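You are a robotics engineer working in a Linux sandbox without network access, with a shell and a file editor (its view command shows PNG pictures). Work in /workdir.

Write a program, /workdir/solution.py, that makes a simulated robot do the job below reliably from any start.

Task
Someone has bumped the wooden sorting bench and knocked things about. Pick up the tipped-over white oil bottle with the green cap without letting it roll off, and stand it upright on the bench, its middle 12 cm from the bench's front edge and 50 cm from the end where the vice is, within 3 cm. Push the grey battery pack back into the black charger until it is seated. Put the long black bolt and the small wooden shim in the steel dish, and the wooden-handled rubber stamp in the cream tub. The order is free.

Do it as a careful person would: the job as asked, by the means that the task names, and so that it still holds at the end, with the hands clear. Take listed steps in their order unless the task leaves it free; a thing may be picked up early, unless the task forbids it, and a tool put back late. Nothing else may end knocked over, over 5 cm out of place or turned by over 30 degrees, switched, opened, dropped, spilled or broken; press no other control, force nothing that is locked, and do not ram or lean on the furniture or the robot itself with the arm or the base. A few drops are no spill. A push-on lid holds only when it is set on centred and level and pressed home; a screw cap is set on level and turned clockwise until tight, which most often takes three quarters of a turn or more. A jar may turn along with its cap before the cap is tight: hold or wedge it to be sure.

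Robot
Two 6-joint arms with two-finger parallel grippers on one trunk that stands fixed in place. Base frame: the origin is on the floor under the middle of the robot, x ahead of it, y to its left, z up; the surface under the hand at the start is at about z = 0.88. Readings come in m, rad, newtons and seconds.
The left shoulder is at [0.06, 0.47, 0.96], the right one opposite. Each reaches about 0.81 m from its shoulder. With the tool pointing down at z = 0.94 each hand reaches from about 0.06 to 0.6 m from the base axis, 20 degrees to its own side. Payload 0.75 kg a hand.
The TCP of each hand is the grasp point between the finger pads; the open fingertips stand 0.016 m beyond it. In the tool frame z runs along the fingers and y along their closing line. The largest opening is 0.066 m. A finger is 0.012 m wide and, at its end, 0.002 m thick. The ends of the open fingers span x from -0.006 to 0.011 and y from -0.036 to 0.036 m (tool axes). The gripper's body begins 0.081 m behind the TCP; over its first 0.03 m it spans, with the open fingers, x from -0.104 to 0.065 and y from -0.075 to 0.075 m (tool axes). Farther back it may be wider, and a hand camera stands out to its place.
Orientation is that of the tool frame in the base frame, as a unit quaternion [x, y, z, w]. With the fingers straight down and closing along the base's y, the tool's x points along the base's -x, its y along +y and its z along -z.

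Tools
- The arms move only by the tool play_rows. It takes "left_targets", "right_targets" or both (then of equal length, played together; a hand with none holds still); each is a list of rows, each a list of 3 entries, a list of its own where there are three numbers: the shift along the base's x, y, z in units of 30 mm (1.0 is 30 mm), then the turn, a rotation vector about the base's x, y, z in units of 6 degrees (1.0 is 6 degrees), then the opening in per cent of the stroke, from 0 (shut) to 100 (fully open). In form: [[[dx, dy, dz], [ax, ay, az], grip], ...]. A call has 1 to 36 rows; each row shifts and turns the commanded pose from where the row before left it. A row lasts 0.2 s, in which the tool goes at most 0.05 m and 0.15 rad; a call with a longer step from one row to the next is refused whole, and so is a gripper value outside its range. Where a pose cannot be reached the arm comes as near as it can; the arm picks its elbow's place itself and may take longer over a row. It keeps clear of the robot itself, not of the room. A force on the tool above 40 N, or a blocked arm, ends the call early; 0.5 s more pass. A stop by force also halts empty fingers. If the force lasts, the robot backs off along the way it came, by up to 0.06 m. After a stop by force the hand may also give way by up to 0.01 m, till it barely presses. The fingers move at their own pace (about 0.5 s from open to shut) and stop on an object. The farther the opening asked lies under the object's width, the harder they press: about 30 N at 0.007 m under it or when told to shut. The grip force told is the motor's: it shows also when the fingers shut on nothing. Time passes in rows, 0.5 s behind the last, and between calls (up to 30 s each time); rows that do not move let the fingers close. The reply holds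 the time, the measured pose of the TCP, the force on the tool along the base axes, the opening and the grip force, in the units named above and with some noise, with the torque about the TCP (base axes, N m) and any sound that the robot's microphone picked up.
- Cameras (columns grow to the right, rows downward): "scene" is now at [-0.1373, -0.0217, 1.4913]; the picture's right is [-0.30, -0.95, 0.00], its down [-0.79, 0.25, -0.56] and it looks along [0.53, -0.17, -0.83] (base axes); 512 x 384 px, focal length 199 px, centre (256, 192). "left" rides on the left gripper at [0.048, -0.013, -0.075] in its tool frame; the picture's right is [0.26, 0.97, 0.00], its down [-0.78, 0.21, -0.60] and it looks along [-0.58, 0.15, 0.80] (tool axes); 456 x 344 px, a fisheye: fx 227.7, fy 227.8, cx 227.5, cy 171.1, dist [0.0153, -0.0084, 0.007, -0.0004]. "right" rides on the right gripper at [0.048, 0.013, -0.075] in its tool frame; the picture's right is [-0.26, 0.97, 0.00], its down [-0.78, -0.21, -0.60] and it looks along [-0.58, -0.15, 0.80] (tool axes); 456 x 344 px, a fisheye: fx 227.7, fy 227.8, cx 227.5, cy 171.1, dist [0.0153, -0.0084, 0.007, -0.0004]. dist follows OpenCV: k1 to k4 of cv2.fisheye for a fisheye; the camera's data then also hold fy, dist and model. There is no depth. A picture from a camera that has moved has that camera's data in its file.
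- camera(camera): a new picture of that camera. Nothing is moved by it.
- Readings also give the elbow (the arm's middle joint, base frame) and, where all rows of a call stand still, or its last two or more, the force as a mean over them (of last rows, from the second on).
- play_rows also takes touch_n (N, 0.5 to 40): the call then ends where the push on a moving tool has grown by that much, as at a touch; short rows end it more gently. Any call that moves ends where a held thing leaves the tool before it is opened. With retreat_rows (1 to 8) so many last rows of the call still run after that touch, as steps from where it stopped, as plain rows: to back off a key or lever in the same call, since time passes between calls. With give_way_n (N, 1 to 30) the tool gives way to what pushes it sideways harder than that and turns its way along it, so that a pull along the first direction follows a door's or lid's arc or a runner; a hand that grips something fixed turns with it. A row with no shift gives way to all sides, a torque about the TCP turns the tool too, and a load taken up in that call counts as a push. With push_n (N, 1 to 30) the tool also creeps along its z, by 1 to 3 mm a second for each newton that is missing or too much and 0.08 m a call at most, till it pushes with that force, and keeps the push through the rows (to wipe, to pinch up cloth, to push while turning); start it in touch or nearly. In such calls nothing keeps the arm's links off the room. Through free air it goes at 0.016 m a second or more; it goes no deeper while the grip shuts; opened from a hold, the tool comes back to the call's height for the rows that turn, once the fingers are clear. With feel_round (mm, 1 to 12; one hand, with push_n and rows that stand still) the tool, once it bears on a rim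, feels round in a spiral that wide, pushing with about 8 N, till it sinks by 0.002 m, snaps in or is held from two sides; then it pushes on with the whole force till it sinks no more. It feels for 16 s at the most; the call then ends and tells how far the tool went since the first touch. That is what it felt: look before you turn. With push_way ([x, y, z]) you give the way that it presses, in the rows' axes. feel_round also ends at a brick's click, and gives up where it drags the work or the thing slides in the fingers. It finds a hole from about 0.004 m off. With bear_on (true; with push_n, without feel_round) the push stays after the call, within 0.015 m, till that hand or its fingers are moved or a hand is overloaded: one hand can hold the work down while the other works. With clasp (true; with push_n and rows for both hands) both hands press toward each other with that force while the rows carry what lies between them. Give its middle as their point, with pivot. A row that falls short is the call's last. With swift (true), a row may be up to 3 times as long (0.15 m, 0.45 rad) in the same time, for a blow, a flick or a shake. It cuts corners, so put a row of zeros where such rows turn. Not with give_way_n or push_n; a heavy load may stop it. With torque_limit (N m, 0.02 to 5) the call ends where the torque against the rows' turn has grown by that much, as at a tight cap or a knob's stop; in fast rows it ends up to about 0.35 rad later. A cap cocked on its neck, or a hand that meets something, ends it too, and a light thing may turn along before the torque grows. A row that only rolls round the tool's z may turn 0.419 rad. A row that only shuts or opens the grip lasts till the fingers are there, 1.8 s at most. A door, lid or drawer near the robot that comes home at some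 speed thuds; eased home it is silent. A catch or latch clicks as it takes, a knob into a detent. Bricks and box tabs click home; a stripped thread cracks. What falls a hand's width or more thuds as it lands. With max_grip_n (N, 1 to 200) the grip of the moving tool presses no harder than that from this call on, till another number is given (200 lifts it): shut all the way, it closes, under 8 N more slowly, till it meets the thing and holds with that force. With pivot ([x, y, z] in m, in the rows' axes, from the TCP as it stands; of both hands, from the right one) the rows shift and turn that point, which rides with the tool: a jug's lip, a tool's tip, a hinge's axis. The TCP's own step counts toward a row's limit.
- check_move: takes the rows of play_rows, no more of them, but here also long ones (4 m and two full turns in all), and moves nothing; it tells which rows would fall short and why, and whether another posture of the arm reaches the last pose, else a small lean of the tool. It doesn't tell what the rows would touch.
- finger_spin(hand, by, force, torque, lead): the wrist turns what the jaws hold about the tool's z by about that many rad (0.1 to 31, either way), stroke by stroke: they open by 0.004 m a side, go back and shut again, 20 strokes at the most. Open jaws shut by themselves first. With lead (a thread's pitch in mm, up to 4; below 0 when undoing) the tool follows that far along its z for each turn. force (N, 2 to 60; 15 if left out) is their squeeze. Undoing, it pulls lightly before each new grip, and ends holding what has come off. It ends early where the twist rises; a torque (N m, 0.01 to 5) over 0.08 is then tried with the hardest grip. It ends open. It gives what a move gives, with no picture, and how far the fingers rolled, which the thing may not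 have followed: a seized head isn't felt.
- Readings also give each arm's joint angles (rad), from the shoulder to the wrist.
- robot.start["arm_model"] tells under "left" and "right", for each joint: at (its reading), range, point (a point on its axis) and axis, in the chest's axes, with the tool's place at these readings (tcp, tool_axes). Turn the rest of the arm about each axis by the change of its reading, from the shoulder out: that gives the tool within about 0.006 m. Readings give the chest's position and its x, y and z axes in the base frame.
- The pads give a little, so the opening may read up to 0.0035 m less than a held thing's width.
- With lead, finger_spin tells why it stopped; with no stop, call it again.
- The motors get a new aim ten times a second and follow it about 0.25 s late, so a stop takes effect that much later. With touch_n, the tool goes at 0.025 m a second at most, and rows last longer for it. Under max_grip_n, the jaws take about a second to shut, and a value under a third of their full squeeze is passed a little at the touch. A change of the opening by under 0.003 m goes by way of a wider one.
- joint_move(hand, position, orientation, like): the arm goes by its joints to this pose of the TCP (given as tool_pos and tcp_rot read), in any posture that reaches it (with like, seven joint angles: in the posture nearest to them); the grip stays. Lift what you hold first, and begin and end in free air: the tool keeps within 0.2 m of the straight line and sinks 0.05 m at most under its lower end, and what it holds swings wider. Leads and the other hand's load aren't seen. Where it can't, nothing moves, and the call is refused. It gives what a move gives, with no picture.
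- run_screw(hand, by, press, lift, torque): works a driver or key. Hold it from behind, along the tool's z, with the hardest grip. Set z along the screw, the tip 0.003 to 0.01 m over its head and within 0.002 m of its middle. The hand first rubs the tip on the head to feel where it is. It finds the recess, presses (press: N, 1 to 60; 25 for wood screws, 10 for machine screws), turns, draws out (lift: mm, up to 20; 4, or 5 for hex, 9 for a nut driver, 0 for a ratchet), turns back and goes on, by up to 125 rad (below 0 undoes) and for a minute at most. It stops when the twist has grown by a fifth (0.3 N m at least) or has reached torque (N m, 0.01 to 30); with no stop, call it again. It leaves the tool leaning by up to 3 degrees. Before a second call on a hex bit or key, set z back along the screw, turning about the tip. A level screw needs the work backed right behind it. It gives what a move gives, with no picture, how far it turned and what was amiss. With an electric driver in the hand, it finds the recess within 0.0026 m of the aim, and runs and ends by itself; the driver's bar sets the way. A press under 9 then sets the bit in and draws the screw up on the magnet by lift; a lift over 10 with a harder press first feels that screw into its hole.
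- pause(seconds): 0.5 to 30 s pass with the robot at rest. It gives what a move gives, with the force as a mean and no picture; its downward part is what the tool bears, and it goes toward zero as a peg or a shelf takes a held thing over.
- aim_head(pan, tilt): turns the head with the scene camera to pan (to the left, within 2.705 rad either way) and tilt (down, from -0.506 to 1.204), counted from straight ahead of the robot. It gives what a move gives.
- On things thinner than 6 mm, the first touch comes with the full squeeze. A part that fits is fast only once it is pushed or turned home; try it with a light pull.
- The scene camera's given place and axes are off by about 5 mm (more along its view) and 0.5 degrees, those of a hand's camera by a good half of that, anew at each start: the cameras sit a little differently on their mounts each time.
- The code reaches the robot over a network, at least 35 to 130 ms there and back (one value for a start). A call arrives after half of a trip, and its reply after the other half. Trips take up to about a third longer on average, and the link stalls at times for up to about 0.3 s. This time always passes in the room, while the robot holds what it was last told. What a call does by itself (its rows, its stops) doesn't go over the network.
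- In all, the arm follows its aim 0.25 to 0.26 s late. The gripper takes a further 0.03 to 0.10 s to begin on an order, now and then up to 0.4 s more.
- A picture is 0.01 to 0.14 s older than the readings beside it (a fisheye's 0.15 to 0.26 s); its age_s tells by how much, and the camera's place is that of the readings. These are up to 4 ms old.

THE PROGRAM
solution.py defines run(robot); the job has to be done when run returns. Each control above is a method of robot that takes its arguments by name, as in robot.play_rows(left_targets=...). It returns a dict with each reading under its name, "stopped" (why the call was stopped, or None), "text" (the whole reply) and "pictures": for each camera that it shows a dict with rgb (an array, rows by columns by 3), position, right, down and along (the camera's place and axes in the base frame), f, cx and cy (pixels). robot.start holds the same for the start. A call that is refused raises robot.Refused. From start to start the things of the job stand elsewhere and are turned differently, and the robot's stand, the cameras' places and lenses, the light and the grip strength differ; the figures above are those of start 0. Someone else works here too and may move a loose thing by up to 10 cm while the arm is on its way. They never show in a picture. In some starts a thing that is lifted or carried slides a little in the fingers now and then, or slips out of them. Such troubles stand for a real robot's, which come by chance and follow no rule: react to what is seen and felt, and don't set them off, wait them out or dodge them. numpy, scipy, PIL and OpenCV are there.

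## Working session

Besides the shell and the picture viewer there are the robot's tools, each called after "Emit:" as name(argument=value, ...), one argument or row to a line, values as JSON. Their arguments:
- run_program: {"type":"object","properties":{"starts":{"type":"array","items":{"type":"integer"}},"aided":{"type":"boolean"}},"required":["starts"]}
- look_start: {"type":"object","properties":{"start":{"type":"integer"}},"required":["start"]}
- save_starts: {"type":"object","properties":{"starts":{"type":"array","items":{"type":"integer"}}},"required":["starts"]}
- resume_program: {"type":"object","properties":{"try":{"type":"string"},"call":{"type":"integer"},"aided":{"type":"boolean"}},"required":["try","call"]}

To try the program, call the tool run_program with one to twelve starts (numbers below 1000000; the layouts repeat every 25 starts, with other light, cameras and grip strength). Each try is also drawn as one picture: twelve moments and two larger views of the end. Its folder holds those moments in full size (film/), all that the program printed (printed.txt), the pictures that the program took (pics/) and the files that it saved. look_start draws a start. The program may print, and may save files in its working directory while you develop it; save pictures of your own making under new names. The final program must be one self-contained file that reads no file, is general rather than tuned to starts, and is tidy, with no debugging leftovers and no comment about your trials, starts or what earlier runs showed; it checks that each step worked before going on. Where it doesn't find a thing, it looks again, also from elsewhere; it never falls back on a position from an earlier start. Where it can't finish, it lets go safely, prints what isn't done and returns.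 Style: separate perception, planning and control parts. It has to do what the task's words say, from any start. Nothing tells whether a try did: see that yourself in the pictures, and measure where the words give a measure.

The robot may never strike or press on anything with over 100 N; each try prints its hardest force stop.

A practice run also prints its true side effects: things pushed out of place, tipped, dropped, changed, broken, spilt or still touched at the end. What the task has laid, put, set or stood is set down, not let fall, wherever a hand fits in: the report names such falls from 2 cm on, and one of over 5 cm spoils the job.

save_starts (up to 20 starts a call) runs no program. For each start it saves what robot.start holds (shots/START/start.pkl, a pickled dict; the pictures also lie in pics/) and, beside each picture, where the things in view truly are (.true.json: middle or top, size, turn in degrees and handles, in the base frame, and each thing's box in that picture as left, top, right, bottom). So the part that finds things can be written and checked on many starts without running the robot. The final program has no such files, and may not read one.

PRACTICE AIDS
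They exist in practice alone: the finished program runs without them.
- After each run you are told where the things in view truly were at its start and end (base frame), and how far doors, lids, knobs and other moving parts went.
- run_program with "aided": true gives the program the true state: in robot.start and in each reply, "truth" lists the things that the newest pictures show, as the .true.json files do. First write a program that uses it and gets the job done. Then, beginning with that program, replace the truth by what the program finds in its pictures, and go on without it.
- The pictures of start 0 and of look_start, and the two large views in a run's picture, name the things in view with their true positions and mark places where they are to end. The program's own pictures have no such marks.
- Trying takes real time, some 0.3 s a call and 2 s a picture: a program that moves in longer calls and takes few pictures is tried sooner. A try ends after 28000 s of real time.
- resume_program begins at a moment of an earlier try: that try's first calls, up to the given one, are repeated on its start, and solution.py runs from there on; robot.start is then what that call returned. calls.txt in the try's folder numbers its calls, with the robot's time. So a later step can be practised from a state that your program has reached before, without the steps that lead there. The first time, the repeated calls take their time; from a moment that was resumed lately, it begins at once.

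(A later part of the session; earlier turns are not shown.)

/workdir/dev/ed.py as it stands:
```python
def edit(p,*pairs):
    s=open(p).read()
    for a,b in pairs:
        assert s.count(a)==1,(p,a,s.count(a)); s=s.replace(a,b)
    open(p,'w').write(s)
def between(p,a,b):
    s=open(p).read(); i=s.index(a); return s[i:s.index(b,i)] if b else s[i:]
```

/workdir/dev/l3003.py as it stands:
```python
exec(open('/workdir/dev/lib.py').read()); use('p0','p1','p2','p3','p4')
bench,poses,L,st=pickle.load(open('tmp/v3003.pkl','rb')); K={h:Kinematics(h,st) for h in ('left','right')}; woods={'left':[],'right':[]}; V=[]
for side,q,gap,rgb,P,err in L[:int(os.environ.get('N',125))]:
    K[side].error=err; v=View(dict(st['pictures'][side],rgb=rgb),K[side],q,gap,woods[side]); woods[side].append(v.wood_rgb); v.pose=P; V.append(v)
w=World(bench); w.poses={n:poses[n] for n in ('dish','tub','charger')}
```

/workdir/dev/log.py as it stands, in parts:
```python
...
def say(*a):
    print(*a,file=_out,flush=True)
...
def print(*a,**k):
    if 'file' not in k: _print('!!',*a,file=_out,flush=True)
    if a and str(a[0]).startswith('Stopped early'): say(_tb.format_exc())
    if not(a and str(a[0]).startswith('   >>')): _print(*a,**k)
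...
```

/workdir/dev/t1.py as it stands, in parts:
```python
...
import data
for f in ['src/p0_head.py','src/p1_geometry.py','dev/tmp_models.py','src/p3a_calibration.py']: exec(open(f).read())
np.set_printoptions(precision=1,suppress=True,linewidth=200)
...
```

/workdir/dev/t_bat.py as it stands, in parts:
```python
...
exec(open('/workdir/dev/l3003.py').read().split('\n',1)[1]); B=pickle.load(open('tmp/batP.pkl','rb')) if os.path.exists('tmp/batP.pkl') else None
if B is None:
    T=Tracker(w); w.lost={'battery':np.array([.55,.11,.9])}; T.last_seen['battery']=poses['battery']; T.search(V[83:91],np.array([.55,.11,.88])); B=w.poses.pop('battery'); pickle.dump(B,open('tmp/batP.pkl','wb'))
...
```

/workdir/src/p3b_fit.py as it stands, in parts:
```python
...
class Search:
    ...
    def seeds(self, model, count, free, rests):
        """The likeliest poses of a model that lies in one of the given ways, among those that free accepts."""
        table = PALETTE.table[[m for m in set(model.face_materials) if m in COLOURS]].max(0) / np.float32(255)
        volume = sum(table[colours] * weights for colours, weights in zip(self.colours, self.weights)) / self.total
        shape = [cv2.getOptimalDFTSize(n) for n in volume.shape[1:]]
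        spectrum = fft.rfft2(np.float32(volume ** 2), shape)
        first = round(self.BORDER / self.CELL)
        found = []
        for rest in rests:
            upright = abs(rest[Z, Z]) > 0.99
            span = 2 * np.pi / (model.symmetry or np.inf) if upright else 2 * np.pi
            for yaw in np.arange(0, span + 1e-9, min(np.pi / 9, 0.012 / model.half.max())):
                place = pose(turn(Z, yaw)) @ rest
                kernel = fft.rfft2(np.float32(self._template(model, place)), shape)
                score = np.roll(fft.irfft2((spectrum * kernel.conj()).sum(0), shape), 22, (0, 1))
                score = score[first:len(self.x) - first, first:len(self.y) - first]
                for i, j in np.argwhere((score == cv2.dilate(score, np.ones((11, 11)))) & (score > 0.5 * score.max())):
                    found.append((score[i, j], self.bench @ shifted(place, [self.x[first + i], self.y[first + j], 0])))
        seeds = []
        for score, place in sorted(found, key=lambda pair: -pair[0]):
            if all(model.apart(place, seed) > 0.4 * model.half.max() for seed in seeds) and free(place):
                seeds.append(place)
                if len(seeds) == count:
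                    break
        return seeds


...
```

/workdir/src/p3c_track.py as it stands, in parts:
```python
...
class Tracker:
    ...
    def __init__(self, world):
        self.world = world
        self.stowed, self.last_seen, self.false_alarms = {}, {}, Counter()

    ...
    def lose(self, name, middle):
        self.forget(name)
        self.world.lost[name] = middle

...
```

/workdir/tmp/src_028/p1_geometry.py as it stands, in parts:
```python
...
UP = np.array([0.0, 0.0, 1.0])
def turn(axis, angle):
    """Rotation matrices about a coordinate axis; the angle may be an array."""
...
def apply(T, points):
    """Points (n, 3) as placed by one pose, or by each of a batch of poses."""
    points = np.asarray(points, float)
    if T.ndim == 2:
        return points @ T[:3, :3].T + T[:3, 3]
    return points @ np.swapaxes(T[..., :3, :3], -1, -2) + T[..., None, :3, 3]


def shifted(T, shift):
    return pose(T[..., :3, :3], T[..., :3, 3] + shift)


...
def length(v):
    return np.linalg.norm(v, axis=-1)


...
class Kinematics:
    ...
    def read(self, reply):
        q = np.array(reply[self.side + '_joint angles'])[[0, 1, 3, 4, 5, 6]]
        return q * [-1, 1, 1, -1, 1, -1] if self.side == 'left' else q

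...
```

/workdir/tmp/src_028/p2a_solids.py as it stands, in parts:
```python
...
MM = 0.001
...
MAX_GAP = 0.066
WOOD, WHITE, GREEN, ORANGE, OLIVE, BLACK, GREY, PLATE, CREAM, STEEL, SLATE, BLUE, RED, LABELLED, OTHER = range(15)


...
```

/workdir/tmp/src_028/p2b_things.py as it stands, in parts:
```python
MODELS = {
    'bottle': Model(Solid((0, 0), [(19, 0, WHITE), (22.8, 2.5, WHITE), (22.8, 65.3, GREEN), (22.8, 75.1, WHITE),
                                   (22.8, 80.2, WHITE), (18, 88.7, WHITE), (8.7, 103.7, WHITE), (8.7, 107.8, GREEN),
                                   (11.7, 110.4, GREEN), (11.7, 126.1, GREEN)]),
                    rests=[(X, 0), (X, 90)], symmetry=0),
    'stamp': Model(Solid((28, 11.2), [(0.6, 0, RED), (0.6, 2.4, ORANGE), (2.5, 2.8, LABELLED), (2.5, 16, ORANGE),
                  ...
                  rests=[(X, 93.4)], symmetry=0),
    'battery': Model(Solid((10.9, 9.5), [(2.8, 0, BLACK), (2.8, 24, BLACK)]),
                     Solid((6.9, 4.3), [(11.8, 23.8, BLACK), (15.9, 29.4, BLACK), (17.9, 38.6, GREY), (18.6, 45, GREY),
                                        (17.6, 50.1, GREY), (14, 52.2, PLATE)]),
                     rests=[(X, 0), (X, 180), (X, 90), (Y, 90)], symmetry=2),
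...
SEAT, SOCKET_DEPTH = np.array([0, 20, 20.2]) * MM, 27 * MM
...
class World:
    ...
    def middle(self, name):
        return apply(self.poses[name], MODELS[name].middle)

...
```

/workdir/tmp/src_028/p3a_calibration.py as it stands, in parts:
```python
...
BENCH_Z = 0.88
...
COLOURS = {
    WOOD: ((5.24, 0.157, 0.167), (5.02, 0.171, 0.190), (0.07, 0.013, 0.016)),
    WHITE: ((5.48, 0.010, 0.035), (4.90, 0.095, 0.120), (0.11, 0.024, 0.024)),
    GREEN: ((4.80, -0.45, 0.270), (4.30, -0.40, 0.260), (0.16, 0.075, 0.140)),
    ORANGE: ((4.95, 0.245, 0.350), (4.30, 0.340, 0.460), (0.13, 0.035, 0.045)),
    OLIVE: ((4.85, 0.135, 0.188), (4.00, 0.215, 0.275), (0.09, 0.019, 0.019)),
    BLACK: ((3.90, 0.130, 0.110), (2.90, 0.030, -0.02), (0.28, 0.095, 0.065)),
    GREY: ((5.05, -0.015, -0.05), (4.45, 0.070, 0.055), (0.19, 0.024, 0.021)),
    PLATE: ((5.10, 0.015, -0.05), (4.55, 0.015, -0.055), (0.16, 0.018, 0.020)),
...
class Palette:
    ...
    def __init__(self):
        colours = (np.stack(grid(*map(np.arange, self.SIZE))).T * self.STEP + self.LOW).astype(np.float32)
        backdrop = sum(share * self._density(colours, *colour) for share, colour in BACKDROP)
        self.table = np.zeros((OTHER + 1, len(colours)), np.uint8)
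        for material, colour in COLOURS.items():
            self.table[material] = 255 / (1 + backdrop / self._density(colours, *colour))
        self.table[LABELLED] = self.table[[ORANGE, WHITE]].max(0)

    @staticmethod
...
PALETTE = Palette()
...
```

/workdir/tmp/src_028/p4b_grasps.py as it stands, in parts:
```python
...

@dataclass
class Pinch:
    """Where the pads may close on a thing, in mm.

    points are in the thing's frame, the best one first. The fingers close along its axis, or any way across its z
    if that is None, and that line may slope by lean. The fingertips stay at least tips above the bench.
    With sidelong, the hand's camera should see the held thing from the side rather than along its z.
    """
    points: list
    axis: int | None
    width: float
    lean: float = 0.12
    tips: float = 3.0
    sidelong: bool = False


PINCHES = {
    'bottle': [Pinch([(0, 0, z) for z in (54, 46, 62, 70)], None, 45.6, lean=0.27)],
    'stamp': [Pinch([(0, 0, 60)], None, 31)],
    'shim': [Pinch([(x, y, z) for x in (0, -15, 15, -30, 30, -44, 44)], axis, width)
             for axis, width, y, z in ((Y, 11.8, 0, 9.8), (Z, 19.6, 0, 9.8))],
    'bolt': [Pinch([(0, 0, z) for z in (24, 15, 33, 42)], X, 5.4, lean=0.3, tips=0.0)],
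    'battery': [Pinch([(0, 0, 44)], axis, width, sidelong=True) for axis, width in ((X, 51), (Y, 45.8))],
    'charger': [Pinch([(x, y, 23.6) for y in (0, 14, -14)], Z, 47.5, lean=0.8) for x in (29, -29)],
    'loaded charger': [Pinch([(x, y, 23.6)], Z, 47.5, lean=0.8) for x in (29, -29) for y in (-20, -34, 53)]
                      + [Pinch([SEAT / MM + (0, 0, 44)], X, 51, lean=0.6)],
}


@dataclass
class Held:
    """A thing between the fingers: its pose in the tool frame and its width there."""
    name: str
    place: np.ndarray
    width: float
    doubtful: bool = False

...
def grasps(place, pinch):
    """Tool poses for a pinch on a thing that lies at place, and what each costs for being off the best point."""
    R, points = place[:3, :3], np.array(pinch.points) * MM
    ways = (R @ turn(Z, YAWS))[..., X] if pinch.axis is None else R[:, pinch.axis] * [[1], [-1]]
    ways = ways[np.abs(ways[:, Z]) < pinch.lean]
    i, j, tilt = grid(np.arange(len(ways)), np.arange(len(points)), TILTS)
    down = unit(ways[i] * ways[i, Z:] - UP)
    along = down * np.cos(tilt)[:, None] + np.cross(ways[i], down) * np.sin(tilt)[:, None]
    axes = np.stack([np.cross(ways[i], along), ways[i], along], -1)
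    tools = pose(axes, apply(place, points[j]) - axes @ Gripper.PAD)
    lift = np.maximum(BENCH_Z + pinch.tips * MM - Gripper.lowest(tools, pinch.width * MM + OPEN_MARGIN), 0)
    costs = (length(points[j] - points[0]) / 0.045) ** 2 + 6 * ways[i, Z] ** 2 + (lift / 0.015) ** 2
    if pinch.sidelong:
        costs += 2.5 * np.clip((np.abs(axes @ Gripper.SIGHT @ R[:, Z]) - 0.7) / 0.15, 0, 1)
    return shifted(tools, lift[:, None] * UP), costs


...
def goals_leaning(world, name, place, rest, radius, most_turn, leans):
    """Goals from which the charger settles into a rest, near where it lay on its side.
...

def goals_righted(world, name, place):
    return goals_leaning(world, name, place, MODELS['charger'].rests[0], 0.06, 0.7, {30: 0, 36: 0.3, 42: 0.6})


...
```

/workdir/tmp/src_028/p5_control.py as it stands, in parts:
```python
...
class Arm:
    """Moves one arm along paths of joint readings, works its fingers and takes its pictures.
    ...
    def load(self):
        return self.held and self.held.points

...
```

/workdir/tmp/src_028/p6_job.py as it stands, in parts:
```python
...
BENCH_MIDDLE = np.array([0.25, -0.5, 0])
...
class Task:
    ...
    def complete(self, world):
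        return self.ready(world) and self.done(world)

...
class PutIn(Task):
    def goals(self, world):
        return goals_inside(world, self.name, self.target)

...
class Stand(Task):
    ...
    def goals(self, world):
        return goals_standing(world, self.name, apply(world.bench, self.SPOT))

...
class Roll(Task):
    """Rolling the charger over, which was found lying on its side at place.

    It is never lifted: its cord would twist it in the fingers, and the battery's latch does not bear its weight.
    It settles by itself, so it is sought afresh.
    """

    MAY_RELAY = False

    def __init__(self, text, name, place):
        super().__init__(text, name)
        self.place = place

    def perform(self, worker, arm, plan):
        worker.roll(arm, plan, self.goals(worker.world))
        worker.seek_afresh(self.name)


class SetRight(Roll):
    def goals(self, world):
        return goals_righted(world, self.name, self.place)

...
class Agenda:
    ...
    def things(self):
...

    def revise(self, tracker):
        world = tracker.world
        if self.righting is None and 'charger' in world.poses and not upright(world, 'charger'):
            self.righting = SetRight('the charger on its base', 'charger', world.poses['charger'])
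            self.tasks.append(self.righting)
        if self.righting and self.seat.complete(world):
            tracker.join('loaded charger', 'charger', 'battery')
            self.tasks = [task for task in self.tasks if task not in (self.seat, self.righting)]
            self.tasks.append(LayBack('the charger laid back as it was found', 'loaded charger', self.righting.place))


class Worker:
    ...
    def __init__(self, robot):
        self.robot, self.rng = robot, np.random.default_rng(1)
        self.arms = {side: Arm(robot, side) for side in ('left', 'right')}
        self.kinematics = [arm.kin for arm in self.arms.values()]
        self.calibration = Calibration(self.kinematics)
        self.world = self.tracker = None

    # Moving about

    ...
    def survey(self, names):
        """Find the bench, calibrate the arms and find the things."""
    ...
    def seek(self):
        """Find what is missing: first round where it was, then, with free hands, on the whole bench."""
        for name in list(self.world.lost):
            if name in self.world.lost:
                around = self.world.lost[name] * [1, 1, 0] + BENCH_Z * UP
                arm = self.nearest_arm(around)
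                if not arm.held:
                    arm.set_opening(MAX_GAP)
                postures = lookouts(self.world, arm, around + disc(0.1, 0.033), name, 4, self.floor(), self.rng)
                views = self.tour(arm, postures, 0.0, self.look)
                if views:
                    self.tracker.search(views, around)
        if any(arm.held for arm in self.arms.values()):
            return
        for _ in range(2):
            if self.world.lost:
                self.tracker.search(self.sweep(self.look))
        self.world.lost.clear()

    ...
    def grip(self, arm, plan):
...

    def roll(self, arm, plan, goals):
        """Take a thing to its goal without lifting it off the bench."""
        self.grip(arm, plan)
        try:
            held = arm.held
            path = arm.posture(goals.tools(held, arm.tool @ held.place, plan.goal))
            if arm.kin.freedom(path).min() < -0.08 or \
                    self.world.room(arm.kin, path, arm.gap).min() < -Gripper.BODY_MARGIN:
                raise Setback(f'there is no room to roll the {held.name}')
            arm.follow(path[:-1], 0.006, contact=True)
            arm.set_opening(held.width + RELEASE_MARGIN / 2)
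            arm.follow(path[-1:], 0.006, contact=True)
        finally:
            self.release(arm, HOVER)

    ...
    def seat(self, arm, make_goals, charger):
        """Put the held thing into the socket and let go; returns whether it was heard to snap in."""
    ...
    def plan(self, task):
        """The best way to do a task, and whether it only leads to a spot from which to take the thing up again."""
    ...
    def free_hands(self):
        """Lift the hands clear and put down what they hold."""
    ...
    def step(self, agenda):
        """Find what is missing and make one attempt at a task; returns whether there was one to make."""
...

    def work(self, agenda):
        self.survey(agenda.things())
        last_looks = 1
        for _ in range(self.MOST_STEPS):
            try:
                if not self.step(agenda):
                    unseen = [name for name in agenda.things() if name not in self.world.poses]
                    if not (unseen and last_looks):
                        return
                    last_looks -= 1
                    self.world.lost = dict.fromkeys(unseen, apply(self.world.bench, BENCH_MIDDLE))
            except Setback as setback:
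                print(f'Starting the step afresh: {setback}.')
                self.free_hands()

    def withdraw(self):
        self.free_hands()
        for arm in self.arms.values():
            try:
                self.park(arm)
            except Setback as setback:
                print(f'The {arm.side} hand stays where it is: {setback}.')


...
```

```bash
cd /workdir; sed -i "s/^if B is None:/w.poses['stamp']=pickle.load(open('tmp\/stampP.pkl','rb'))\nif B is None:/" dev/t_bat.py; python3 dev/t_bat.py 1
```

```text
stand 76 [0.65 0.75 0.82]
held 48 [0.46 0.59 0.67]
seated 20 [0.19 0.59 0.66]
fallen 7 [0.35 0.46 0.65]
('fallen', 'grey') 7 [4.75 4.94 5.01] [-0.01  0.    0.01] [-0.04 -0.02 -0.01] [0.93 0.96 0.96]
('fallen', 'low') 7 [3.76 4.07 4.09] [0.03 0.04 0.06] [-0.04 -0.01  0.03] [0.58 0.71 0.89]
('fallen', 'plate') 2 [3.95 4.03 4.12] [0.11 0.13 0.15] [0.08 0.1  0.13] [0.01 0.02 0.03]
('fallen', 'stem') 7 [3.61 4.19 4.45] [-0.    0.02  0.04] [-0.02  0.01  0.04] [0.21 0.51 0.94]
('fallen', 'under') 3 [3.97 3.98 4.18] [0.15 0.19 0.2 ] [0.16 0.2  0.23] [0.64 0.65 0.71]
('held', 'grey') 48 [4.53 4.85 4.99] [-0.    0.01  0.03] [-0.05 -0.02  0.01] [0.93 0.97 0.98]
('held', 'low') 28 [3.65 3.89 4.22] [0.07 0.12 0.17] [-0.08  0.05  0.15] [0.69 0.89 0.93]
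('held', 'plate') 48 [4.28 4.38 4.63] [-0.01  0.01  0.02] [-0.07 -0.05 -0.03] [0.86 0.91 0.96]
('held', 'stem') 48 [3.31 3.59 3.81] [-0.01  0.08  0.16] [-0.08  0.01  0.14] [0.92 0.97 0.98]
('seated', 'grey') 20 [4.69 4.79 5.11] [-0.03 -0.02  0.01] [-0.07 -0.05 -0.02] [0.81 0.92 0.98]
('seated', 'low') 11 [2.9  3.14 4.35] [-0.24 -0.09  0.01] [-0.08 -0.06 -0.02] [0.34 0.63 0.97]
('seated', 'plate') 20 [4.62 4.78 4.87] [-0.    0.01  0.02] [-0.07 -0.06 -0.05] [0.86 0.99 0.99]
('stand', 'grey') 69 [4.36 4.69 4.97] [0.   0.03 0.08] [-0.04  0.01  0.06] [0.93 0.96 0.97]
('stand', 'low') 19 [3.67 3.85 4.07] [0.15 0.17 0.18] [0.12 0.16 0.18] [0.75 0.87 0.94]
('stand', 'plate') 73 [4.55 4.76 4.96] [-0.    0.01  0.02] [-0.07 -0.06 -0.05] [0.97 0.99 0.99]
('stand', 'stem') 35 [3.19 3.49 3.63] [0.12 0.15 0.19] [0.1  0.16 0.2 ] [0.93 0.96 0.98]
```

```bash
cd /workdir; python3 - <<'EOF'
exec(open('dev/ed.py').read())
edit('src/p2a_solids.py',("WOOD, WHITE, GREEN, ORANGE, OLIVE, BLACK, GREY, PLATE, CREAM, STEEL, SLATE, BLUE, RED, LABELLED, OTHER = range(15)\n",
"""(WOOD, WHITE, GREEN, ORANGE, OLIVE, BLACK, CHARCOAL, GREY, PLATE, CREAM, STEEL, SLATE, BLUE, RED,
 LABELLED, CASING, GLOSSY, OTHER) = range(18)
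# Surfaces that show as either of two materials, the usual one first.
BLENDS = {LABELLED: [ORANGE, WHITE], CASING: [BLACK, CHARCOAL], GLOSSY: [PLATE, BLACK]}
"""))
edit('src/p2b_things.py',("[(2.8, 0, BLACK), (2.8, 24, BLACK)]","[(2.8, 0, CASING), (2.8, 24, CASING)]"),
("""[(11.8, 23.8, BLACK), (15.9, 29.4, BLACK), (17.9, 38.6, GREY), (18.6, 45, GREY),
                                        (17.6, 50.1, GREY), (14, 52.2, PLATE)]""","""[(11.8, 23.8, CASING), (15.9, 29.4, CASING), (17.9, 38.6, GREY),
                                        (18.6, 45, GREY), (17.6, 50.1, GREY), (14, 52.2, GLOSSY)]"""))
edit('src/p3a_calibration.py',("    GREY: ((5.05","    CHARCOAL: ((4.40, 0.020, 0.000), (3.60, 0.040, 0.010), (0.16, 0.026, 0.026)),\n    GREY: ((5.05"),
("        self.table[LABELLED] = self.table[[ORANGE, WHITE]].max(0)\n","        for material, parts in BLENDS.items():\n            self.table[material] = self.table[parts].max(0)\n"))
edit('src/p3b_fit.py',("        table = PALETTE.table[[m for m in set(model.face_materials) if m in COLOURS]].max(0) / np.float32(255)\n",
"        table = PALETTE.table[[BLENDS.get(m, [m])[0] for m in set(model.face_materials)]].max(0) / np.float32(255)\n"))
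EOF
python3 dev/t_bat.py; OMP_NUM_THREADS=1 timeout 500 python3 dev/t_fp.py battery 024_start209 024_start211 024_start212 025_start216 025_start217 026_start1001
```

```text
stand 76 [0.67 0.77 0.84]
held 48 [0.45 0.6  0.68]
seated 20 [0.24 0.6  0.68]
fallen 7 [0.63 0.63 0.68]
024_start209  battery true 0.72 ent 1.00 false [0.   0.   0.16 0.24 0.  ]
024_start211  battery true 0.68 ent 1.00 false [0.19 0.   0.25 0.29 0.2 ]
024_start212  battery true 0.73 ent 1.00 false [0.23 0.   0.26 0.24 0.21]
025_start216  battery true 0.66 ent 1.00 false [0.22 0.   0.24 0.24 0.22]
025_start217  battery true 0.70 ent 1.00 false [0.19 0.   0.23 0.33 0.19]
026_start1001  battery true 0.70 ent 1.00 false [0.16 0.   0.22 0.2  0.23]
```

```bash
cd /workdir; python3 - <<'EOF'
exec(open('dev/ed.py').read())
p='src/p4b_grasps.py'
edit(p,(between(p,'@dataclass\nclass Pinch','@dataclass\nclass Held'),'''@dataclass
class Pinch:
    """Where the pads may close on a thing, in mm, and what it costs.

    points are in the thing's frame, the best one first. The fingers close along way, or any way across the thing's z
    if that is None, and that line may slope by lean. The fingertips stay at least tips above the bench.
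    With sidelong, the hand's camera should see the held thing from the side rather than along its z.
    """
    points: list
    way: np.ndarray | None
    width: float
    lean: float = 0.75
    tips: float = 3.0
    sidelong: bool = False
    cost: float = 0.0


def across(degrees):
    return turn(Z, np.radians(degrees))[:, X]


PINCHES = {
    'bottle': [Pinch([(0, 0, z) for z in (54, 46, 62, 70)], None, 45.6, lean=0.27)],
    'stamp': [Pinch([(0, 0, 60)], None, 31, lean=0.2)],
    'shim': [Pinch([(x, 0, 9.8) for x in (0, -15, 15, -30, 30, -44, 44)], way, width)
             for way, width in ((across(90), 11.8), (UP, 19.6))],
    'bolt': [Pinch([(0, 0, z) for z in (24, 15, 33, 42)], None, 5.4, lean=0.14, tips=0.0)],
    'battery': [Pinch([(0, 0, 44)], across(angle), 37.2 + np.abs(across(angle)) @ [13.8, 8.6, 0], sidelong=True,
                      lean=0.27 if angle % 90 else 0.6, cost=4.0 if angle % 90 else 0.0) for angle in range(0, 180, 30)],
    'charger': [Pinch([(x, y, 23.6) for y in (0, 14, -14)], UP, 47.5, lean=0.8) for x in (29, -29)],
    'loaded charger': [Pinch([(x, y, 23.6)], UP, 47.5, lean=0.8) for x in (29, -29) for y in (-20, -34, 53)]
                      + [Pinch([SEAT / MM + (0, 0, 44)], across(0), 51, lean=0.6)],
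}


'''),
("if pinch.axis is None else R[:, pinch.axis] * [[1], [-1]]","if pinch.way is None else R @ pinch.way * [[1], [-1]]"),
("    return shifted(tools, lift[:, None] * UP), costs\n","    return shifted(tools, lift[:, None] * UP), costs + pinch.cost\n"),
('''def goals_righted(world, name, place):
    return goals_leaning(world, name, place, MODELS['charger'].rests[0], 0.06, 0.7, {30: 0, 36: 0.3, 42: 0.6})
''','''def goals_righted(world, name):
    leans = {30: 0, 36: 0.3, 42: 0.6}
    return goals_leaning(world, name, world.poses[name], MODELS['charger'].rests[0], 0.06, 0.7, leans)
'''))
p='src/p6_job.py'
edit(p,
('''    """Rolling the charger over, which was found lying on its side at place.
''','''    """Rolling the charger over; place is where it lay on its side before it was first touched.
'''),
("    def __init__(self, text, name, place):\n        super","    def __init__(self, text, name, place=None):\n        super"),
('''        worker.roll(arm, plan, self.goals(worker.world))
''','''        goals = self.goals(worker.world)
        worker.grip(arm, plan)
        if self.place is None:
            self.place = goals.start
        worker.roll(arm, goals, plan.goal)
'''),
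("goals_righted(world, self.name, self.place)","goals_righted(world, self.name)"),
("SetRight('the charger on its base', 'charger', world.poses['charger'])","SetRight('the charger on its base', 'charger')"),
("        if self.righting and self.seat.complete(world):","        if self.righting and self.righting.place is not None and self.seat.complete(world):"),
('''    def roll(self, arm, plan, goals):
        """Take a thing to its goal without lifting it off the bench."""
        self.grip(arm, plan)
''','''    def roll(self, arm, goals, place):
        """Take the held thing to one of its goals without lifting it off the bench, and let go."""
'''),
("arm.tool @ held.place, plan.goal))","arm.tool @ held.place, place))"),
("        self.world = self.tracker = None\n","        self.world = self.tracker = None\n        self.sought = set()\n"),
('''        """Find what is missing: first round where it was, then, with free hands, on the whole bench."""
        for name in list(self.world.lost):
            if name in self.world.lost:
''','''        """Find what is missing: first round where it was, then, with free hands, on the whole bench.

        A hand that holds something looks only once for each missing thing.
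        """
        holding = any(arm.held for arm in self.arms.values())
        for name in list(self.world.lost):
            if name in self.world.lost and not (holding and name in self.sought):
'''),
('''        if any(arm.held for arm in self.arms.values()):
            return
        for _ in range(2):''','''        self.sought = set(self.world.lost) if holding else set()
        if holding:
            return
        for _ in range(2):'''),
("            if self.world.lost:\n                return None","            if set(self.world.lost) - self.sought:\n                return None"),
(between(p,'    def work(self, agenda):','    def withdraw('),'''    def doubt(self, agenda):
        """Take the things of the tasks that are left to be missing, so that they are sought and measured again."""
        left = [task for task in agenda.tasks if not task.complete(self.world) and task.tries < self.MOST_TRIES]
        for name in {name for task in left for name in (task.name, task.target) if name}:
            known = name in self.world.poses
            self.tracker.lose(name, self.world.middle(name) if known else apply(self.world.bench, BENCH_MIDDLE))
        return bool(left)

    def work(self, agenda):
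        self.survey(agenda.things())
        last_looks = 2
        for _ in range(self.MOST_STEPS):
            try:
                if not self.step(agenda):
                    if not (last_looks and self.doubt(agenda)):
                        return
                    last_looks -= 1
            except Setback as setback:
                print(f'Starting the step afresh: {setback}.')
                self.free_hands()

'''))
EOF
awk 'length>120{print FILENAME": "FNR}' src/*.py; grep -n "stowed\b" src/p3c_track.py | head -20
```

```text
src/p4b_grasps.py: 35
55:    A thing that lies in another one is stowed: it is taken to move with its holder.
64:        self.stowed, self.last_seen, self.false_alarms = {}, {}, Counter()
70:        for other, (holder, relative) in self.stowed.items():
75:            self.stowed[name] = holder, inverse(world.poses[holder]) @ place
78:        for table in (self.world.poses, self.world.lost, self.stowed):
134:        if name in self.stowed:
135:            holder = self.stowed[name][0]
146:        if score > (self.LIKELY if name in self.stowed else self.SURE) and not self._absent(name, place, views[-1]):
153:        for name in [name for name in self.world.poses if name not in self.stowed or name == focus]:
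```

```bash
cd /workdir; python3 - <<'EOF'
exec(open('dev/ed.py').read())
edit('src/p4b_grasps.py',("""sidelong=True,
                      lean=0.27 if angle % 90 else 0.6, cost=4.0 if angle % 90 else 0.0) for angle in range(0, 180, 30)],""","""sidelong=True,
                      lean=0.27 if angle % 90 else 0.6, cost=4.0 if angle % 90 else 0.0)
                for angle in range(0, 180, 30)],"""))
EOF
cat > dev/inject.py <<'EOF'
# practice only: let carried things fall now and then, to exercise the recovery
import random as _random
_DROPS={n:_random.choice([1,1,1,0]) for n in ('bottle','stamp','shim','bolt','battery')}; _play=Arm.play
def _dropping(self,steps):
    n=self.held and self.held.name
    if _DROPS.get(n) and self.opening==0 and len(steps)>=6:
        for k in range(2,len(steps)-3):
            if length(steps[k][:3])>0.004 and _random.random()<0.06:
                _DROPS[n]-=1; t=_play(self,steps[:k])
                if t: return t
                say('   INJECT drop',n,'at',(apply(self.tool,self.load.mean(0))*1e3).round(0),'height %.0f'%((apply(self.tool,self.load)[:,2].min()-BENCH_Z)*1e3))
                self.opening=min(self.held.width+0.012,MAX_GAP); _play(self,steps[k:k+2]); _play(self,np.zeros((2,6))); self.opening=0.0; _play(self,np.zeros((3,6)))
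                self.aim,self.aim_known=self.q.copy(),np.zeros(6,bool)
                return 'INJECTED: the held thing left the tool'
    return _play(self,steps)
Arm.play=_dropping
EOF
cat dev/build.py; cat dev/sum.py; dev/mk.sh dev/log.py dev/inject.py
```

```text
import sys
out=sys.argv[1]; open(out,'w').write('\n\n'.join(open(f).read() for f in sys.argv[2:]))
exec(open('/workdir/dev/lib.py').read()); use('p0','p1')
for d in sorted(glob.glob(f'runs/{sys.argv[1]}_start*'),key=lambda d:int(d.split('start')[1])):
    try: D=pickle.load(open(d+'/log.pkl','rb'))
    except Exception as e: print(d,'no log'); continue
    T=D['TT']; s=d[5:]+' '
    if T:
        def rel(a,b): return turn(Z,-np.radians(T[b]['yaw']))@(np.array(T[a]['centre'])-T[b]['centre'])*1e3
        for a,b in (('roller bolt','steel parts dish'),('wooden shim','steel parts dish'),('rubber stamp','empty plastic tub'),('spare battery pack','battery charger')):
            s+='%s %s t%d | '%(a.split()[1][:4],rel(a,b).round().astype(int),T[a]['tilt'])
        b=T['silicone oil bottle']; c=T['side bench top']; c=c.get('top',c.get('centre')); s+='bottle %s t%d'%(((np.array(b['centre'])-c-[-.188,.37,0])*1e3).round().astype(int),b['tilt'])
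    print(s,open(d+'/trace.txt').read().split('\n')[-2])
2732 solution.py
```

Emit:
run_program(
  starts=[300,301,302,303,305,306],
  aided=true,
)

```text
start 300: the program ran to its end; ended at 587 s after 258 calls; force stops 0; side effects: none; picture: runs/029_start300/film.png
truly, at the start (base frame, m): battery charger middle [0.589, -0.253, 0.904], turned -64.0 degrees; roller bolt middle [0.382, -0.055, 0.884], turned -90.0 degrees; steel parts dish middle [0.605, -0.074, 0.901], turned 6.0 degrees; wooden shim middle [0.3, -0.17, 0.89], turned 29.0 degrees; silicone oil bottle middle [0.344, -0.437, 0.902], turned 2.0 degrees; side bench top top [0.538, -0.52, 0.88], turned -90.0 degrees; rubber stamp middle [0.35, -0.319, 0.919], turned -90.0 degrees; empty plastic tub middle [0.397, 0.108, 0.91], turned 145.0 degrees; spare battery pack middle [0.29, -0.07, 0.907], turned -90.0 degrees; vice jaw middle [0.233, 0.22, 0.95], slid to -0.0 (shut 0.0, open 0.08); vice screw bar middle [0.158, 0.22, 0.926], turned to -0.0 degrees (shut 0.0, open 200.0); lid middle [0.344, -0.494, 0.902], turned 2.0 degrees
truly, at the end (base frame, m): battery charger middle [0.59, -0.252, 0.904], turned -64.0 degrees; roller bolt middle [0.593, -0.084, 0.898], turned -67.0 degrees; steel parts dish middle [0.606, -0.074, 0.901], turned 6.0 degrees; wooden shim middle [0.599, -0.066, 0.908], turned 39.0 degrees; silicone oil bottle middle [0.351, -0.153, 0.941], turned 180.0 degrees; side bench top top [0.538, -0.52, 0.88], turned -90.0 degrees; rubber stamp middle [0.397, 0.109, 0.923], turned -16.0 degrees; empty plastic tub middle [0.397, 0.108, 0.91], turned 145.0 degrees; ink pad middle [0.31, -0.68, 0.888], turned -90.0 degrees; motor test switch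 middle [0.43, -0.8, 0.951], turned to 0.0 degrees (shut 0.0, open 60.0); parts scale tare button middle [0.464, -0.555, 0.899], slid to -0.0 (shut 0.0, open 0.002)
truly, parts that move: vice jaw slides from 0 (shut) to 80 (open) mm: -0 at the start, -0 to -0 on the way, -0 at the end; vice screw bar turns from 0 (shut) to 200 (open) degrees: -0 at the start, -0 to -0 on the way, -0 at the end; motor test switch turns from 0 (shut) to 60 (open) degrees: 0 at the start, 0 to 0 on the way, 0 at the end; second left small parts cabinet drawer slides from 0 (shut) to 125 (open) mm: 0 at the start, 0 to 0 on the way, 0 at the end; second second small parts cabinet drawer slides from 0 (shut) to 125 (open) mm: 0 at the start, 0 to 0 on the way, 0 at the end; top left small parts cabinet drawer slides from 0 (shut) to 125 (open) mm: 0 at the start, 0 to 0 on the way, 0 at the end; top second small parts cabinet drawer slides from 0 (shut) to 125 (open) mm: 0 at the start, 0 to 0 on the way, 0 at the end; third left small parts cabinet drawer slides from 0 (shut) to 125 (open) mm: 0 at the start, 0 to 0 on the way, 0 at the end
Starting the step afresh: the arm stopped: INJECTED: the held thing left the tool.
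While freeing the right hand: the stamp is no longer between the fingers.
Starting the step afresh: the arm stopped: INJECTED: the held thing left the tool.
While freeing the right hand: the battery is no longer between the fingers.

start 301: the program ran to its end; ended at 679 s after 294 calls; force stops 1, the hardest at 40 N; side effects: none; picture: runs/029_start301/film.png
truly, at the start (base frame, m): battery charger middle [0.567, -0.262, 0.904], turned -72.0 degrees; roller bolt middle [0.432, -0.005, 0.884], turned -90.0 degrees; steel parts dish middle [0.63, -0.065, 0.901], turned -27.0 degrees; wooden shim middle [0.467, -0.12, 0.89], turned -49.0 degrees; silicone oil bottle middle [0.394, -0.387, 0.902], turned 2.0 degrees; side bench top top [0.588, -0.47, 0.88], turned -90.0 degrees; rubber stamp middle [0.4, -0.27, 0.919], turned -90.0 degrees; empty plastic tub middle [0.498, 0.122, 0.91], turned -116.0 degrees; vice jaw middle [0.283, 0.27, 0.95], slid to -0.0 (shut 0.0, open 0.08); spare battery pack middle [0.34, -0.02, 0.907], turned -90.0 degrees; vice screw bar middle [0.208, 0.27, 0.926], turned to -0.0 degrees (shut 0.0, open 200.0); lid middle [0.394, -0.444, 0.902], turned 2.0 degrees
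truly, at the end (base frame, m): battery charger middle [0.567, -0.262, 0.904], turned -72.0 degrees; steel parts dish middle [0.63, -0.065, 0.901], turned -27.0 degrees; wooden shim middle [0.634, -0.068, 0.911], turned -171.0 degrees; silicone oil bottle middle [0.4, -0.102, 0.941], turned 126.0 degrees; side bench top top [0.588, -0.47, 0.88], turned -90.0 degrees; rubber stamp middle [0.5, 0.117, 0.923], turned -30.0 degrees; empty plastic tub middle [0.498, 0.122, 0.91], turned -116.0 degrees; ink pad middle [0.36, -0.63, 0.888], turned -90.0 degrees; motor test switch middle [0.48, -0.75, 0.951], turned to 0.0 degrees (shut 0.0, open 60.0); parts scale tare button middle [0.514, -0.505, 0.899], slid to -0.0 (shut 0.0, open 0.002)
truly, parts that move: vice jaw slides from 0 (shut) to 80 (open) mm: -0 at the start, -0 to -0 on the way, -0 at the end; vice screw bar turns from 0 (shut) to 200 (open) degrees: -0 at the start, -0 to -0 on the way, -0 at the end; motor test switch turns from 0 (shut) to 60 (open) degrees: 0 at the start, 0 to 0 on the way, 0 at the end; second left small parts cabinet drawer slides from 0 (shut) to 125 (open) mm: 0 at the start, 0 to 0 on the way, 0 at the end; top left small parts cabinet drawer slides from 0 (shut) to 125 (open) mm: 0 at the start, 0 to 0 on the way, 0 at the end; second second small parts cabinet drawer slides from 0 (shut) to 125 (open) mm: 0 at the start, 0 to 0 on the way, 0 at the end; left side bench drawer slides from 0 (shut) to 385 (open) mm: 0 at the start, 0 to 0 on the way, 0 at the end; top right small parts cabinet drawer slides from 0 (shut) to 125 (open) mm: 0 at the start, 0 to 0 on the way, 0 at the end
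Starting the step afresh: the arm stopped: INJECTED: the held thing left the tool.
While freeing the right hand: the stamp is no longer between the fingers.
Starting the step afresh: the arm stopped: INJECTED: the held thing left the tool.
Starting the step afresh: the bottle is not where it was.

start 302: the program ran to its end; ended at 728 s after 300 calls; force stops 0; side effects: roller bolt was let fall 5 cm into its place; picture: runs/029_start302/film.png
truly, at the start (base frame, m): battery charger middle [0.53, -0.196, 0.904], turned -69.0 degrees; roller bolt middle [0.432, -0.005, 0.884], turned -90.0 degrees; steel parts dish middle [0.579, -0.03, 0.901], turned -93.0 degrees; wooden shim middle [0.295, -0.232, 0.89], turned 89.0 degrees; silicone oil bottle middle [0.394, -0.387, 0.902], turned 2.0 degrees; side bench top top [0.588, -0.47, 0.88], turned -90.0 degrees; rubber stamp middle [0.4, -0.269, 0.919], turned -90.0 degrees; empty plastic tub middle [0.489, 0.131, 0.91], turned 144.0 degrees; vice jaw middle [0.283, 0.27, 0.95], slid to -0.0 (shut 0.0, open 0.08); spare battery pack middle [0.34, -0.02, 0.907], turned -90.0 degrees; vice screw bar middle [0.208, 0.27, 0.926], turned to -0.0 degrees (shut 0.0, open 200.0); lid middle [0.394, -0.444, 0.902], turned 2.0 degrees
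truly, at the end (base frame, m): battery charger middle [0.531, -0.196, 0.904], turned -69.0 degrees; roller bolt middle [0.57, -0.051, 0.898], turned 20.0 degrees; steel parts dish middle [0.579, -0.03, 0.901], turned -93.0 degrees; wooden shim middle [0.581, -0.03, 0.91], turned 39.0 degrees; silicone oil bottle middle [0.401, -0.103, 0.941], turned -51.0 degrees; side bench top top [0.588, -0.47, 0.88], turned -90.0 degrees; rubber stamp middle [0.49, 0.13, 0.923], turned 180.0 degrees; empty plastic tub middle [0.489, 0.131, 0.91], turned 144.0 degrees; ink pad middle [0.36, -0.63, 0.888], turned -90.0 degrees; motor test switch middle [0.48, -0.75, 0.951], turned to 0.0 degrees (shut 0.0, open 60.0); parts scale tare button middle [0.514, -0.505, 0.899], slid to -0.0 (shut 0.0, open 0.002); vice jaw middle [0.283, 0.27, 0.95], slid to -0.0 (shut 0.0, open 0.08)
truly, parts that move: vice jaw slides from 0 (shut) to 80 (open) mm: -0 at the start, -0 to -0 on the way, -0 at the end; vice screw bar turns from 0 (shut) to 200 (open) degrees: -0 at the start, -0 to -0 on the way, -0 at the end; motor test switch turns from 0 (shut) to 60 (open) degrees: 0 at the start, 0 to 0 on the way, 0 at the end; second left small parts cabinet drawer slides from 0 (shut) to 125 (open) mm: 0 at the start, 0 to 0 on the way, 0 at the end; top left small parts cabinet drawer slides from 0 (shut) to 125 (open) mm: 0 at the start, 0 to 0 on the way, 0 at the end; second second small parts cabinet drawer slides from 0 (shut) to 125 (open) mm: 0 at the start, 0 to 0 on the way, 0 at the end; top second small parts cabinet drawer slides from 0 (shut) to 125 (open) mm: 0 at the start, 0 to 0 on the way, 0 at the end; left side bench drawer slides from 0 (shut) to 385 (open) mm: 0 at the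 start, 0 to 0 on the way, 0 at the end
Starting the step afresh: the arm stopped: INJECTED: the held thing left the tool.
While freeing the right hand: the bolt is no longer between the fingers.
Starting the step afresh: the arm stopped: INJECTED: the held thing left the tool.
While freeing the right hand: the shim is no longer between the fingers.
Starting the step afresh: the arm stopped: INJECTED: the held thing left the tool.
While freeing the right hand: the battery is no longer between the fingers.
Starting the step afresh: the arm stopped: INJECTED: the held thing left the tool.
While freeing the right hand: the bottle is no longer between the fingers.

start 303: the program ran to its end; ended at 591 s after 255 calls; force stops 0; side effects: none; picture: runs/029_start303/film.png
truly, at the start (base frame, m): battery charger middle [0.657, -0.108, 0.904], turned -50.0 degrees; roller bolt middle [0.482, 0.145, 0.884], turned -90.0 degrees; steel parts dish middle [0.705, 0.159, 0.901], turned -60.0 degrees; wooden shim middle [0.48, -0.02, 0.89], turned 173.0 degrees; silicone oil bottle middle [0.444, -0.237, 0.902], turned 2.0 degrees; side bench top top [0.638, -0.32, 0.88], turned -90.0 degrees; rubber stamp middle [0.45, -0.119, 0.919], turned -90.0 degrees; empty plastic tub middle [0.479, 0.268, 0.91], turned -177.0 degrees; spare battery pack middle [0.39, 0.13, 0.907], turned -90.0 degrees; motor test switch middle [0.53, -0.6, 0.951], turned to 0.0 degrees (shut 0.0, open 60.0); ink pad middle [0.41, -0.48, 0.888], turned -90.0 degrees; vice jaw middle [0.333, 0.42, 0.95], slid to -0.0 (shut 0.0, open 0.08); vice screw bar middle [0.258, 0.42, 0.926], turned to -0.0 degrees (shut 0.0, open 200.0); yellow flywheel guard middle [0.621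, -0.816, 0.97], turned to -0.0 degrees (shut 0.0, open 100.0); motor flywheel middle [0.645, -0.775, 0.95], turned to 0.0 degrees (shut 0.0, open 360.0)
truly, at the end (base frame, m): battery charger middle [0.654, -0.109, 0.904], turned -51.0 degrees; roller bolt middle [0.702, 0.161, 0.899], turned -101.0 degrees; steel parts dish middle [0.705, 0.159, 0.901], turned -60.0 degrees; wooden shim middle [0.709, 0.165, 0.913], turned 136.0 degrees; silicone oil bottle middle [0.451, 0.05, 0.941], turned 31.0 degrees; side bench top top [0.638, -0.32, 0.88], turned -90.0 degrees; rubber stamp middle [0.489, 0.272, 0.923], turned 0.0 degrees; empty plastic tub middle [0.483, 0.269, 0.91], turned -177.0 degrees; vice screw bar middle [0.258, 0.42, 0.926], turned to -0.0 degrees (shut 0.0, open 200.0); vice jaw middle [0.333, 0.42, 0.95], slid to -0.0 (shut 0.0, open 0.08); ink pad middle [0.41, -0.48, 0.888], turned -90.0 degrees; motor test switch middle [0.53, -0.6, 0.951], turned to 0.0 degrees (shut 0.0, open 60.0)
truly, parts that move: motor test switch turns from 0 (shut) to 60 (open) degrees: 0 at the start, 0 to 0 on the way, 0 at the end; vice jaw slides from 0 (shut) to 80 (open) mm: -0 at the start, -0 to -0 on the way, -0 at the end; vice screw bar turns from 0 (shut) to 200 (open) degrees: -0 at the start, -0 to -0 on the way, -0 at the end; yellow flywheel guard turns from 0 (shut) to 100 (open) degrees: -0 at the start, -0 to -0 on the way, -0 at the end; motor flywheel turns from 0 (shut) to 360 (open) degrees: 0 at the start, 0 to 0 on the way, 0 at the end; second left small parts cabinet drawer slides from 0 (shut) to 125 (open) mm: 0 at the start, 0 to 0 on the way, 0 at the end; top left small parts cabinet drawer slides from 0 (shut) to 125 (open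) mm: 0 at the start, 0 to 0 on the way, 0 at the end; second second small parts cabinet drawer slides from 0 (shut) to 125 (open) mm: 0 at the start, 0 to 0 on the way, 0 at the end
Starting the step afresh: the arm stopped: INJECTED: the held thing left the tool.
While freeing the left hand: the stamp is no longer between the fingers.
Starting the step afresh: the arm stopped: INJECTED: the held thing left the tool.
While freeing the left hand: the battery is no longer between the fingers.

start 305: the program ran to its end; ended at 1366 s after 489 calls; force stops 5, the hardest at 40 N; side effects: none; picture: runs/029_start305/film.png
truly, at the start (base frame, m): battery charger middle [0.63, -0.225, 0.904], turned 6.0 degrees; roller bolt middle [0.482, 0.045, 0.884], turned -90.0 degrees; steel parts dish middle [0.638, -0.006, 0.901], turned -122.0 degrees; wooden shim middle [0.37, -0.179, 0.89], turned -65.0 degrees; silicone oil bottle middle [0.444, -0.337, 0.902], turned 2.0 degrees; side bench top top [0.638, -0.42, 0.88], turned -90.0 degrees; rubber stamp middle [0.45, -0.22, 0.919], turned -90.0 degrees; empty plastic tub middle [0.478, 0.171, 0.91], turned -64.0 degrees; vice jaw middle [0.333, 0.32, 0.95], slid to -0.0 (shut 0.0, open 0.08); vice screw bar middle [0.258, 0.32, 0.926], turned to -0.0 degrees (shut 0.0, open 200.0); spare battery pack middle [0.39, 0.03, 0.907], turned -90.0 degrees
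truly, at the end (base frame, m): battery charger middle [0.63, -0.237, 0.904], turned 5.0 degrees; roller bolt middle [0.528, 0.178, 0.885], turned -174.0 degrees; steel parts dish middle [0.638, -0.006, 0.901], turned -122.0 degrees; wooden shim middle [0.635, -0.005, 0.9], turned 43.0 degrees; silicone oil bottle middle [0.497, -0.118, 0.903], turned -62.0 degrees; side bench top top [0.638, -0.42, 0.88], turned -90.0 degrees; rubber stamp middle [0.527, -0.048, 0.896], turned 42.0 degrees; empty plastic tub middle [0.475, 0.189, 0.91], turned -70.0 degrees; ink pad middle [0.41, -0.58, 0.888], turned -90.0 degrees; motor test switch middle [0.53, -0.7, 0.951], turned to 0.0 degrees (shut 0.0, open 60.0); vice screw bar middle [0.258, 0.32, 0.926], turned to -0.0 degrees (shut 0.0, open 200.0); vice jaw middle [0.333, 0.32, 0.95], slid to -0.0 (shut 0.0, open 0.08)
truly, parts that move: vice jaw slides from 0 (shut) to 80 (open) mm: -0 at the start, -0 to -0 on the way, -0 at the end; vice screw bar turns from 0 (shut) to 200 (open) degrees: -0 at the start, -0 to -0 on the way, -0 at the end; motor test switch turns from 0 (shut) to 60 (open) degrees: 0 at the start, 0 to 0 on the way, 0 at the end; second left small parts cabinet drawer slides from 0 (shut) to 125 (open) mm: 0 at the start, 0 to 0 on the way, 0 at the end; top left small parts cabinet drawer slides from 0 (shut) to 125 (open) mm: 0 at the start, 0 to 0 on the way, 0 at the end; top second small parts cabinet drawer slides from 0 (shut) to 125 (open) mm: 0 at the start, 0 to 0 on the way, 0 at the end; top right small parts cabinet drawer slides from 0 (shut) to 125 (open) mm: 0 at the start, 0 to 0 on the way, 0 at the end; left side bench drawer slides from 0 (shut) to 385 (open) mm: 0 at the start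, 0 to 0 on the way, 0 at the end
Starting the step afresh: the arm stopped: INJECTED: the held thing left the tool.
While freeing the left hand: the bolt is no longer between the fingers.
Starting the step afresh: the arm stopped: INJECTED: the held thing left the tool.
While freeing the right hand: the shim is no longer between the fingers.
Starting the step afresh: the arm stopped: INJECTED: the held thing left the tool.
While freeing the right hand: the stamp is no longer between the fingers.
Starting the step afresh: the arm stopped: stopped in row 20 (left hand): the held thing left the tool; the commanded pose is now the measured one.
While freeing the left hand: the stamp is no longer between the fingers.
Starting the step afresh: the arm stopped: INJECTED: the held thing left the tool.
Starting the step afresh: the arm stopped: INJECTED: the held thing left the tool.
While freeing the right hand: the bottle is no longer between the fingers.
Starting the step afresh: the bolt is not where it was.
Not done: the stamp in the tub.
Not done: the bottle upright at its place.

start 306: the program ran to its end; ended at 791 s after 341 calls; force stops 0; side effects: none; picture: runs/029_start306/film.png
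truly, at the start (base frame, m): battery charger middle [0.694, -0.198, 0.904], turned -166.0 degrees; roller bolt middle [0.482, 0.045, 0.884], turned -90.0 degrees; steel parts dish middle [0.645, -0.015, 0.901], turned -159.0 degrees; wooden shim middle [0.448, -0.115, 0.89], turned 12.0 degrees; silicone oil bottle middle [0.444, -0.337, 0.902], turned 2.0 degrees; side bench top top [0.638, -0.42, 0.88], turned -90.0 degrees; rubber stamp middle [0.45, -0.22, 0.919], turned -90.0 degrees; empty plastic tub middle [0.47, 0.179, 0.91], turned 122.0 degrees; vice jaw middle [0.333, 0.32, 0.95], slid to -0.0 (shut 0.0, open 0.08); vice screw bar middle [0.258, 0.32, 0.926], turned to -0.0 degrees (shut 0.0, open 200.0); lid middle [0.444, -0.394, 0.902], turned 2.0 degrees; spare battery pack middle [0.39, 0.03, 0.907], turned -90.0 degrees
truly, at the end (base frame, m): battery charger middle [0.695, -0.197, 0.904], turned -166.0 degrees; roller bolt middle [0.632, -0.026, 0.898], turned 144.0 degrees; steel parts dish middle [0.645, -0.015, 0.901], turned -159.0 degrees; wooden shim middle [0.641, -0.017, 0.911], turned 45.0 degrees; silicone oil bottle middle [0.537, -0.177, 0.903], turned 76.0 degrees; side bench top top [0.638, -0.42, 0.88], turned -90.0 degrees; rubber stamp middle [0.47, 0.179, 0.923], turned 165.0 degrees; empty plastic tub middle [0.47, 0.179, 0.91], turned 122.0 degrees; ink pad middle [0.41, -0.58, 0.888], turned -90.0 degrees; motor test switch middle [0.53, -0.7, 0.951], turned to 0.0 degrees (shut 0.0, open 60.0); vice screw bar middle [0.258, 0.32, 0.926], turned to -0.0 degrees (shut 0.0, open 200.0); vice jaw middle [0.333, 0.32, 0.95], slid to -0.0 (shut 0.0, open 0.08)
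truly, parts that move: vice jaw slides from 0 (shut) to 80 (open) mm: -0 at the start, -0 to -0 on the way, -0 at the end; vice screw bar turns from 0 (shut) to 200 (open) degrees: -0 at the start, -0 to -0 on the way, -0 at the end; motor test switch turns from 0 (shut) to 60 (open) degrees: 0 at the start, 0 to 0 on the way, 0 at the end; top left small parts cabinet drawer slides from 0 (shut) to 125 (open) mm: 0 at the start, 0 to 0 on the way, 0 at the end; second left small parts cabinet drawer slides from 0 (shut) to 125 (open) mm: 0 at the start, 0 to 0 on the way, 0 at the end; top second small parts cabinet drawer slides from 0 (shut) to 125 (open) mm: 0 at the start, 0 to 0 on the way, 0 at the end; left side bench drawer slides from 0 (shut) to 385 (open) mm: 0 at the start, 0 to 0 on the way, 0 at the end; second third small parts cabinet drawer slides from 0 (shut) to 125 (open) mm: 0 at the start, 0 to 0 on the way, 0 at the end
Starting the step afresh: the arm stopped: INJECTED: the held thing left the tool.
While freeing the right hand: the stamp is no longer between the fingers.
Starting the step afresh: the arm stopped: INJECTED: the held thing left the tool.
While freeing the right hand: the battery is no longer between the fingers.
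Starting the step afresh: the arm stopped: INJECTED: the held thing left the tool.
While freeing the right hand: the bottle is no longer between the fingers.
Not done: the bottle upright at its place.
```

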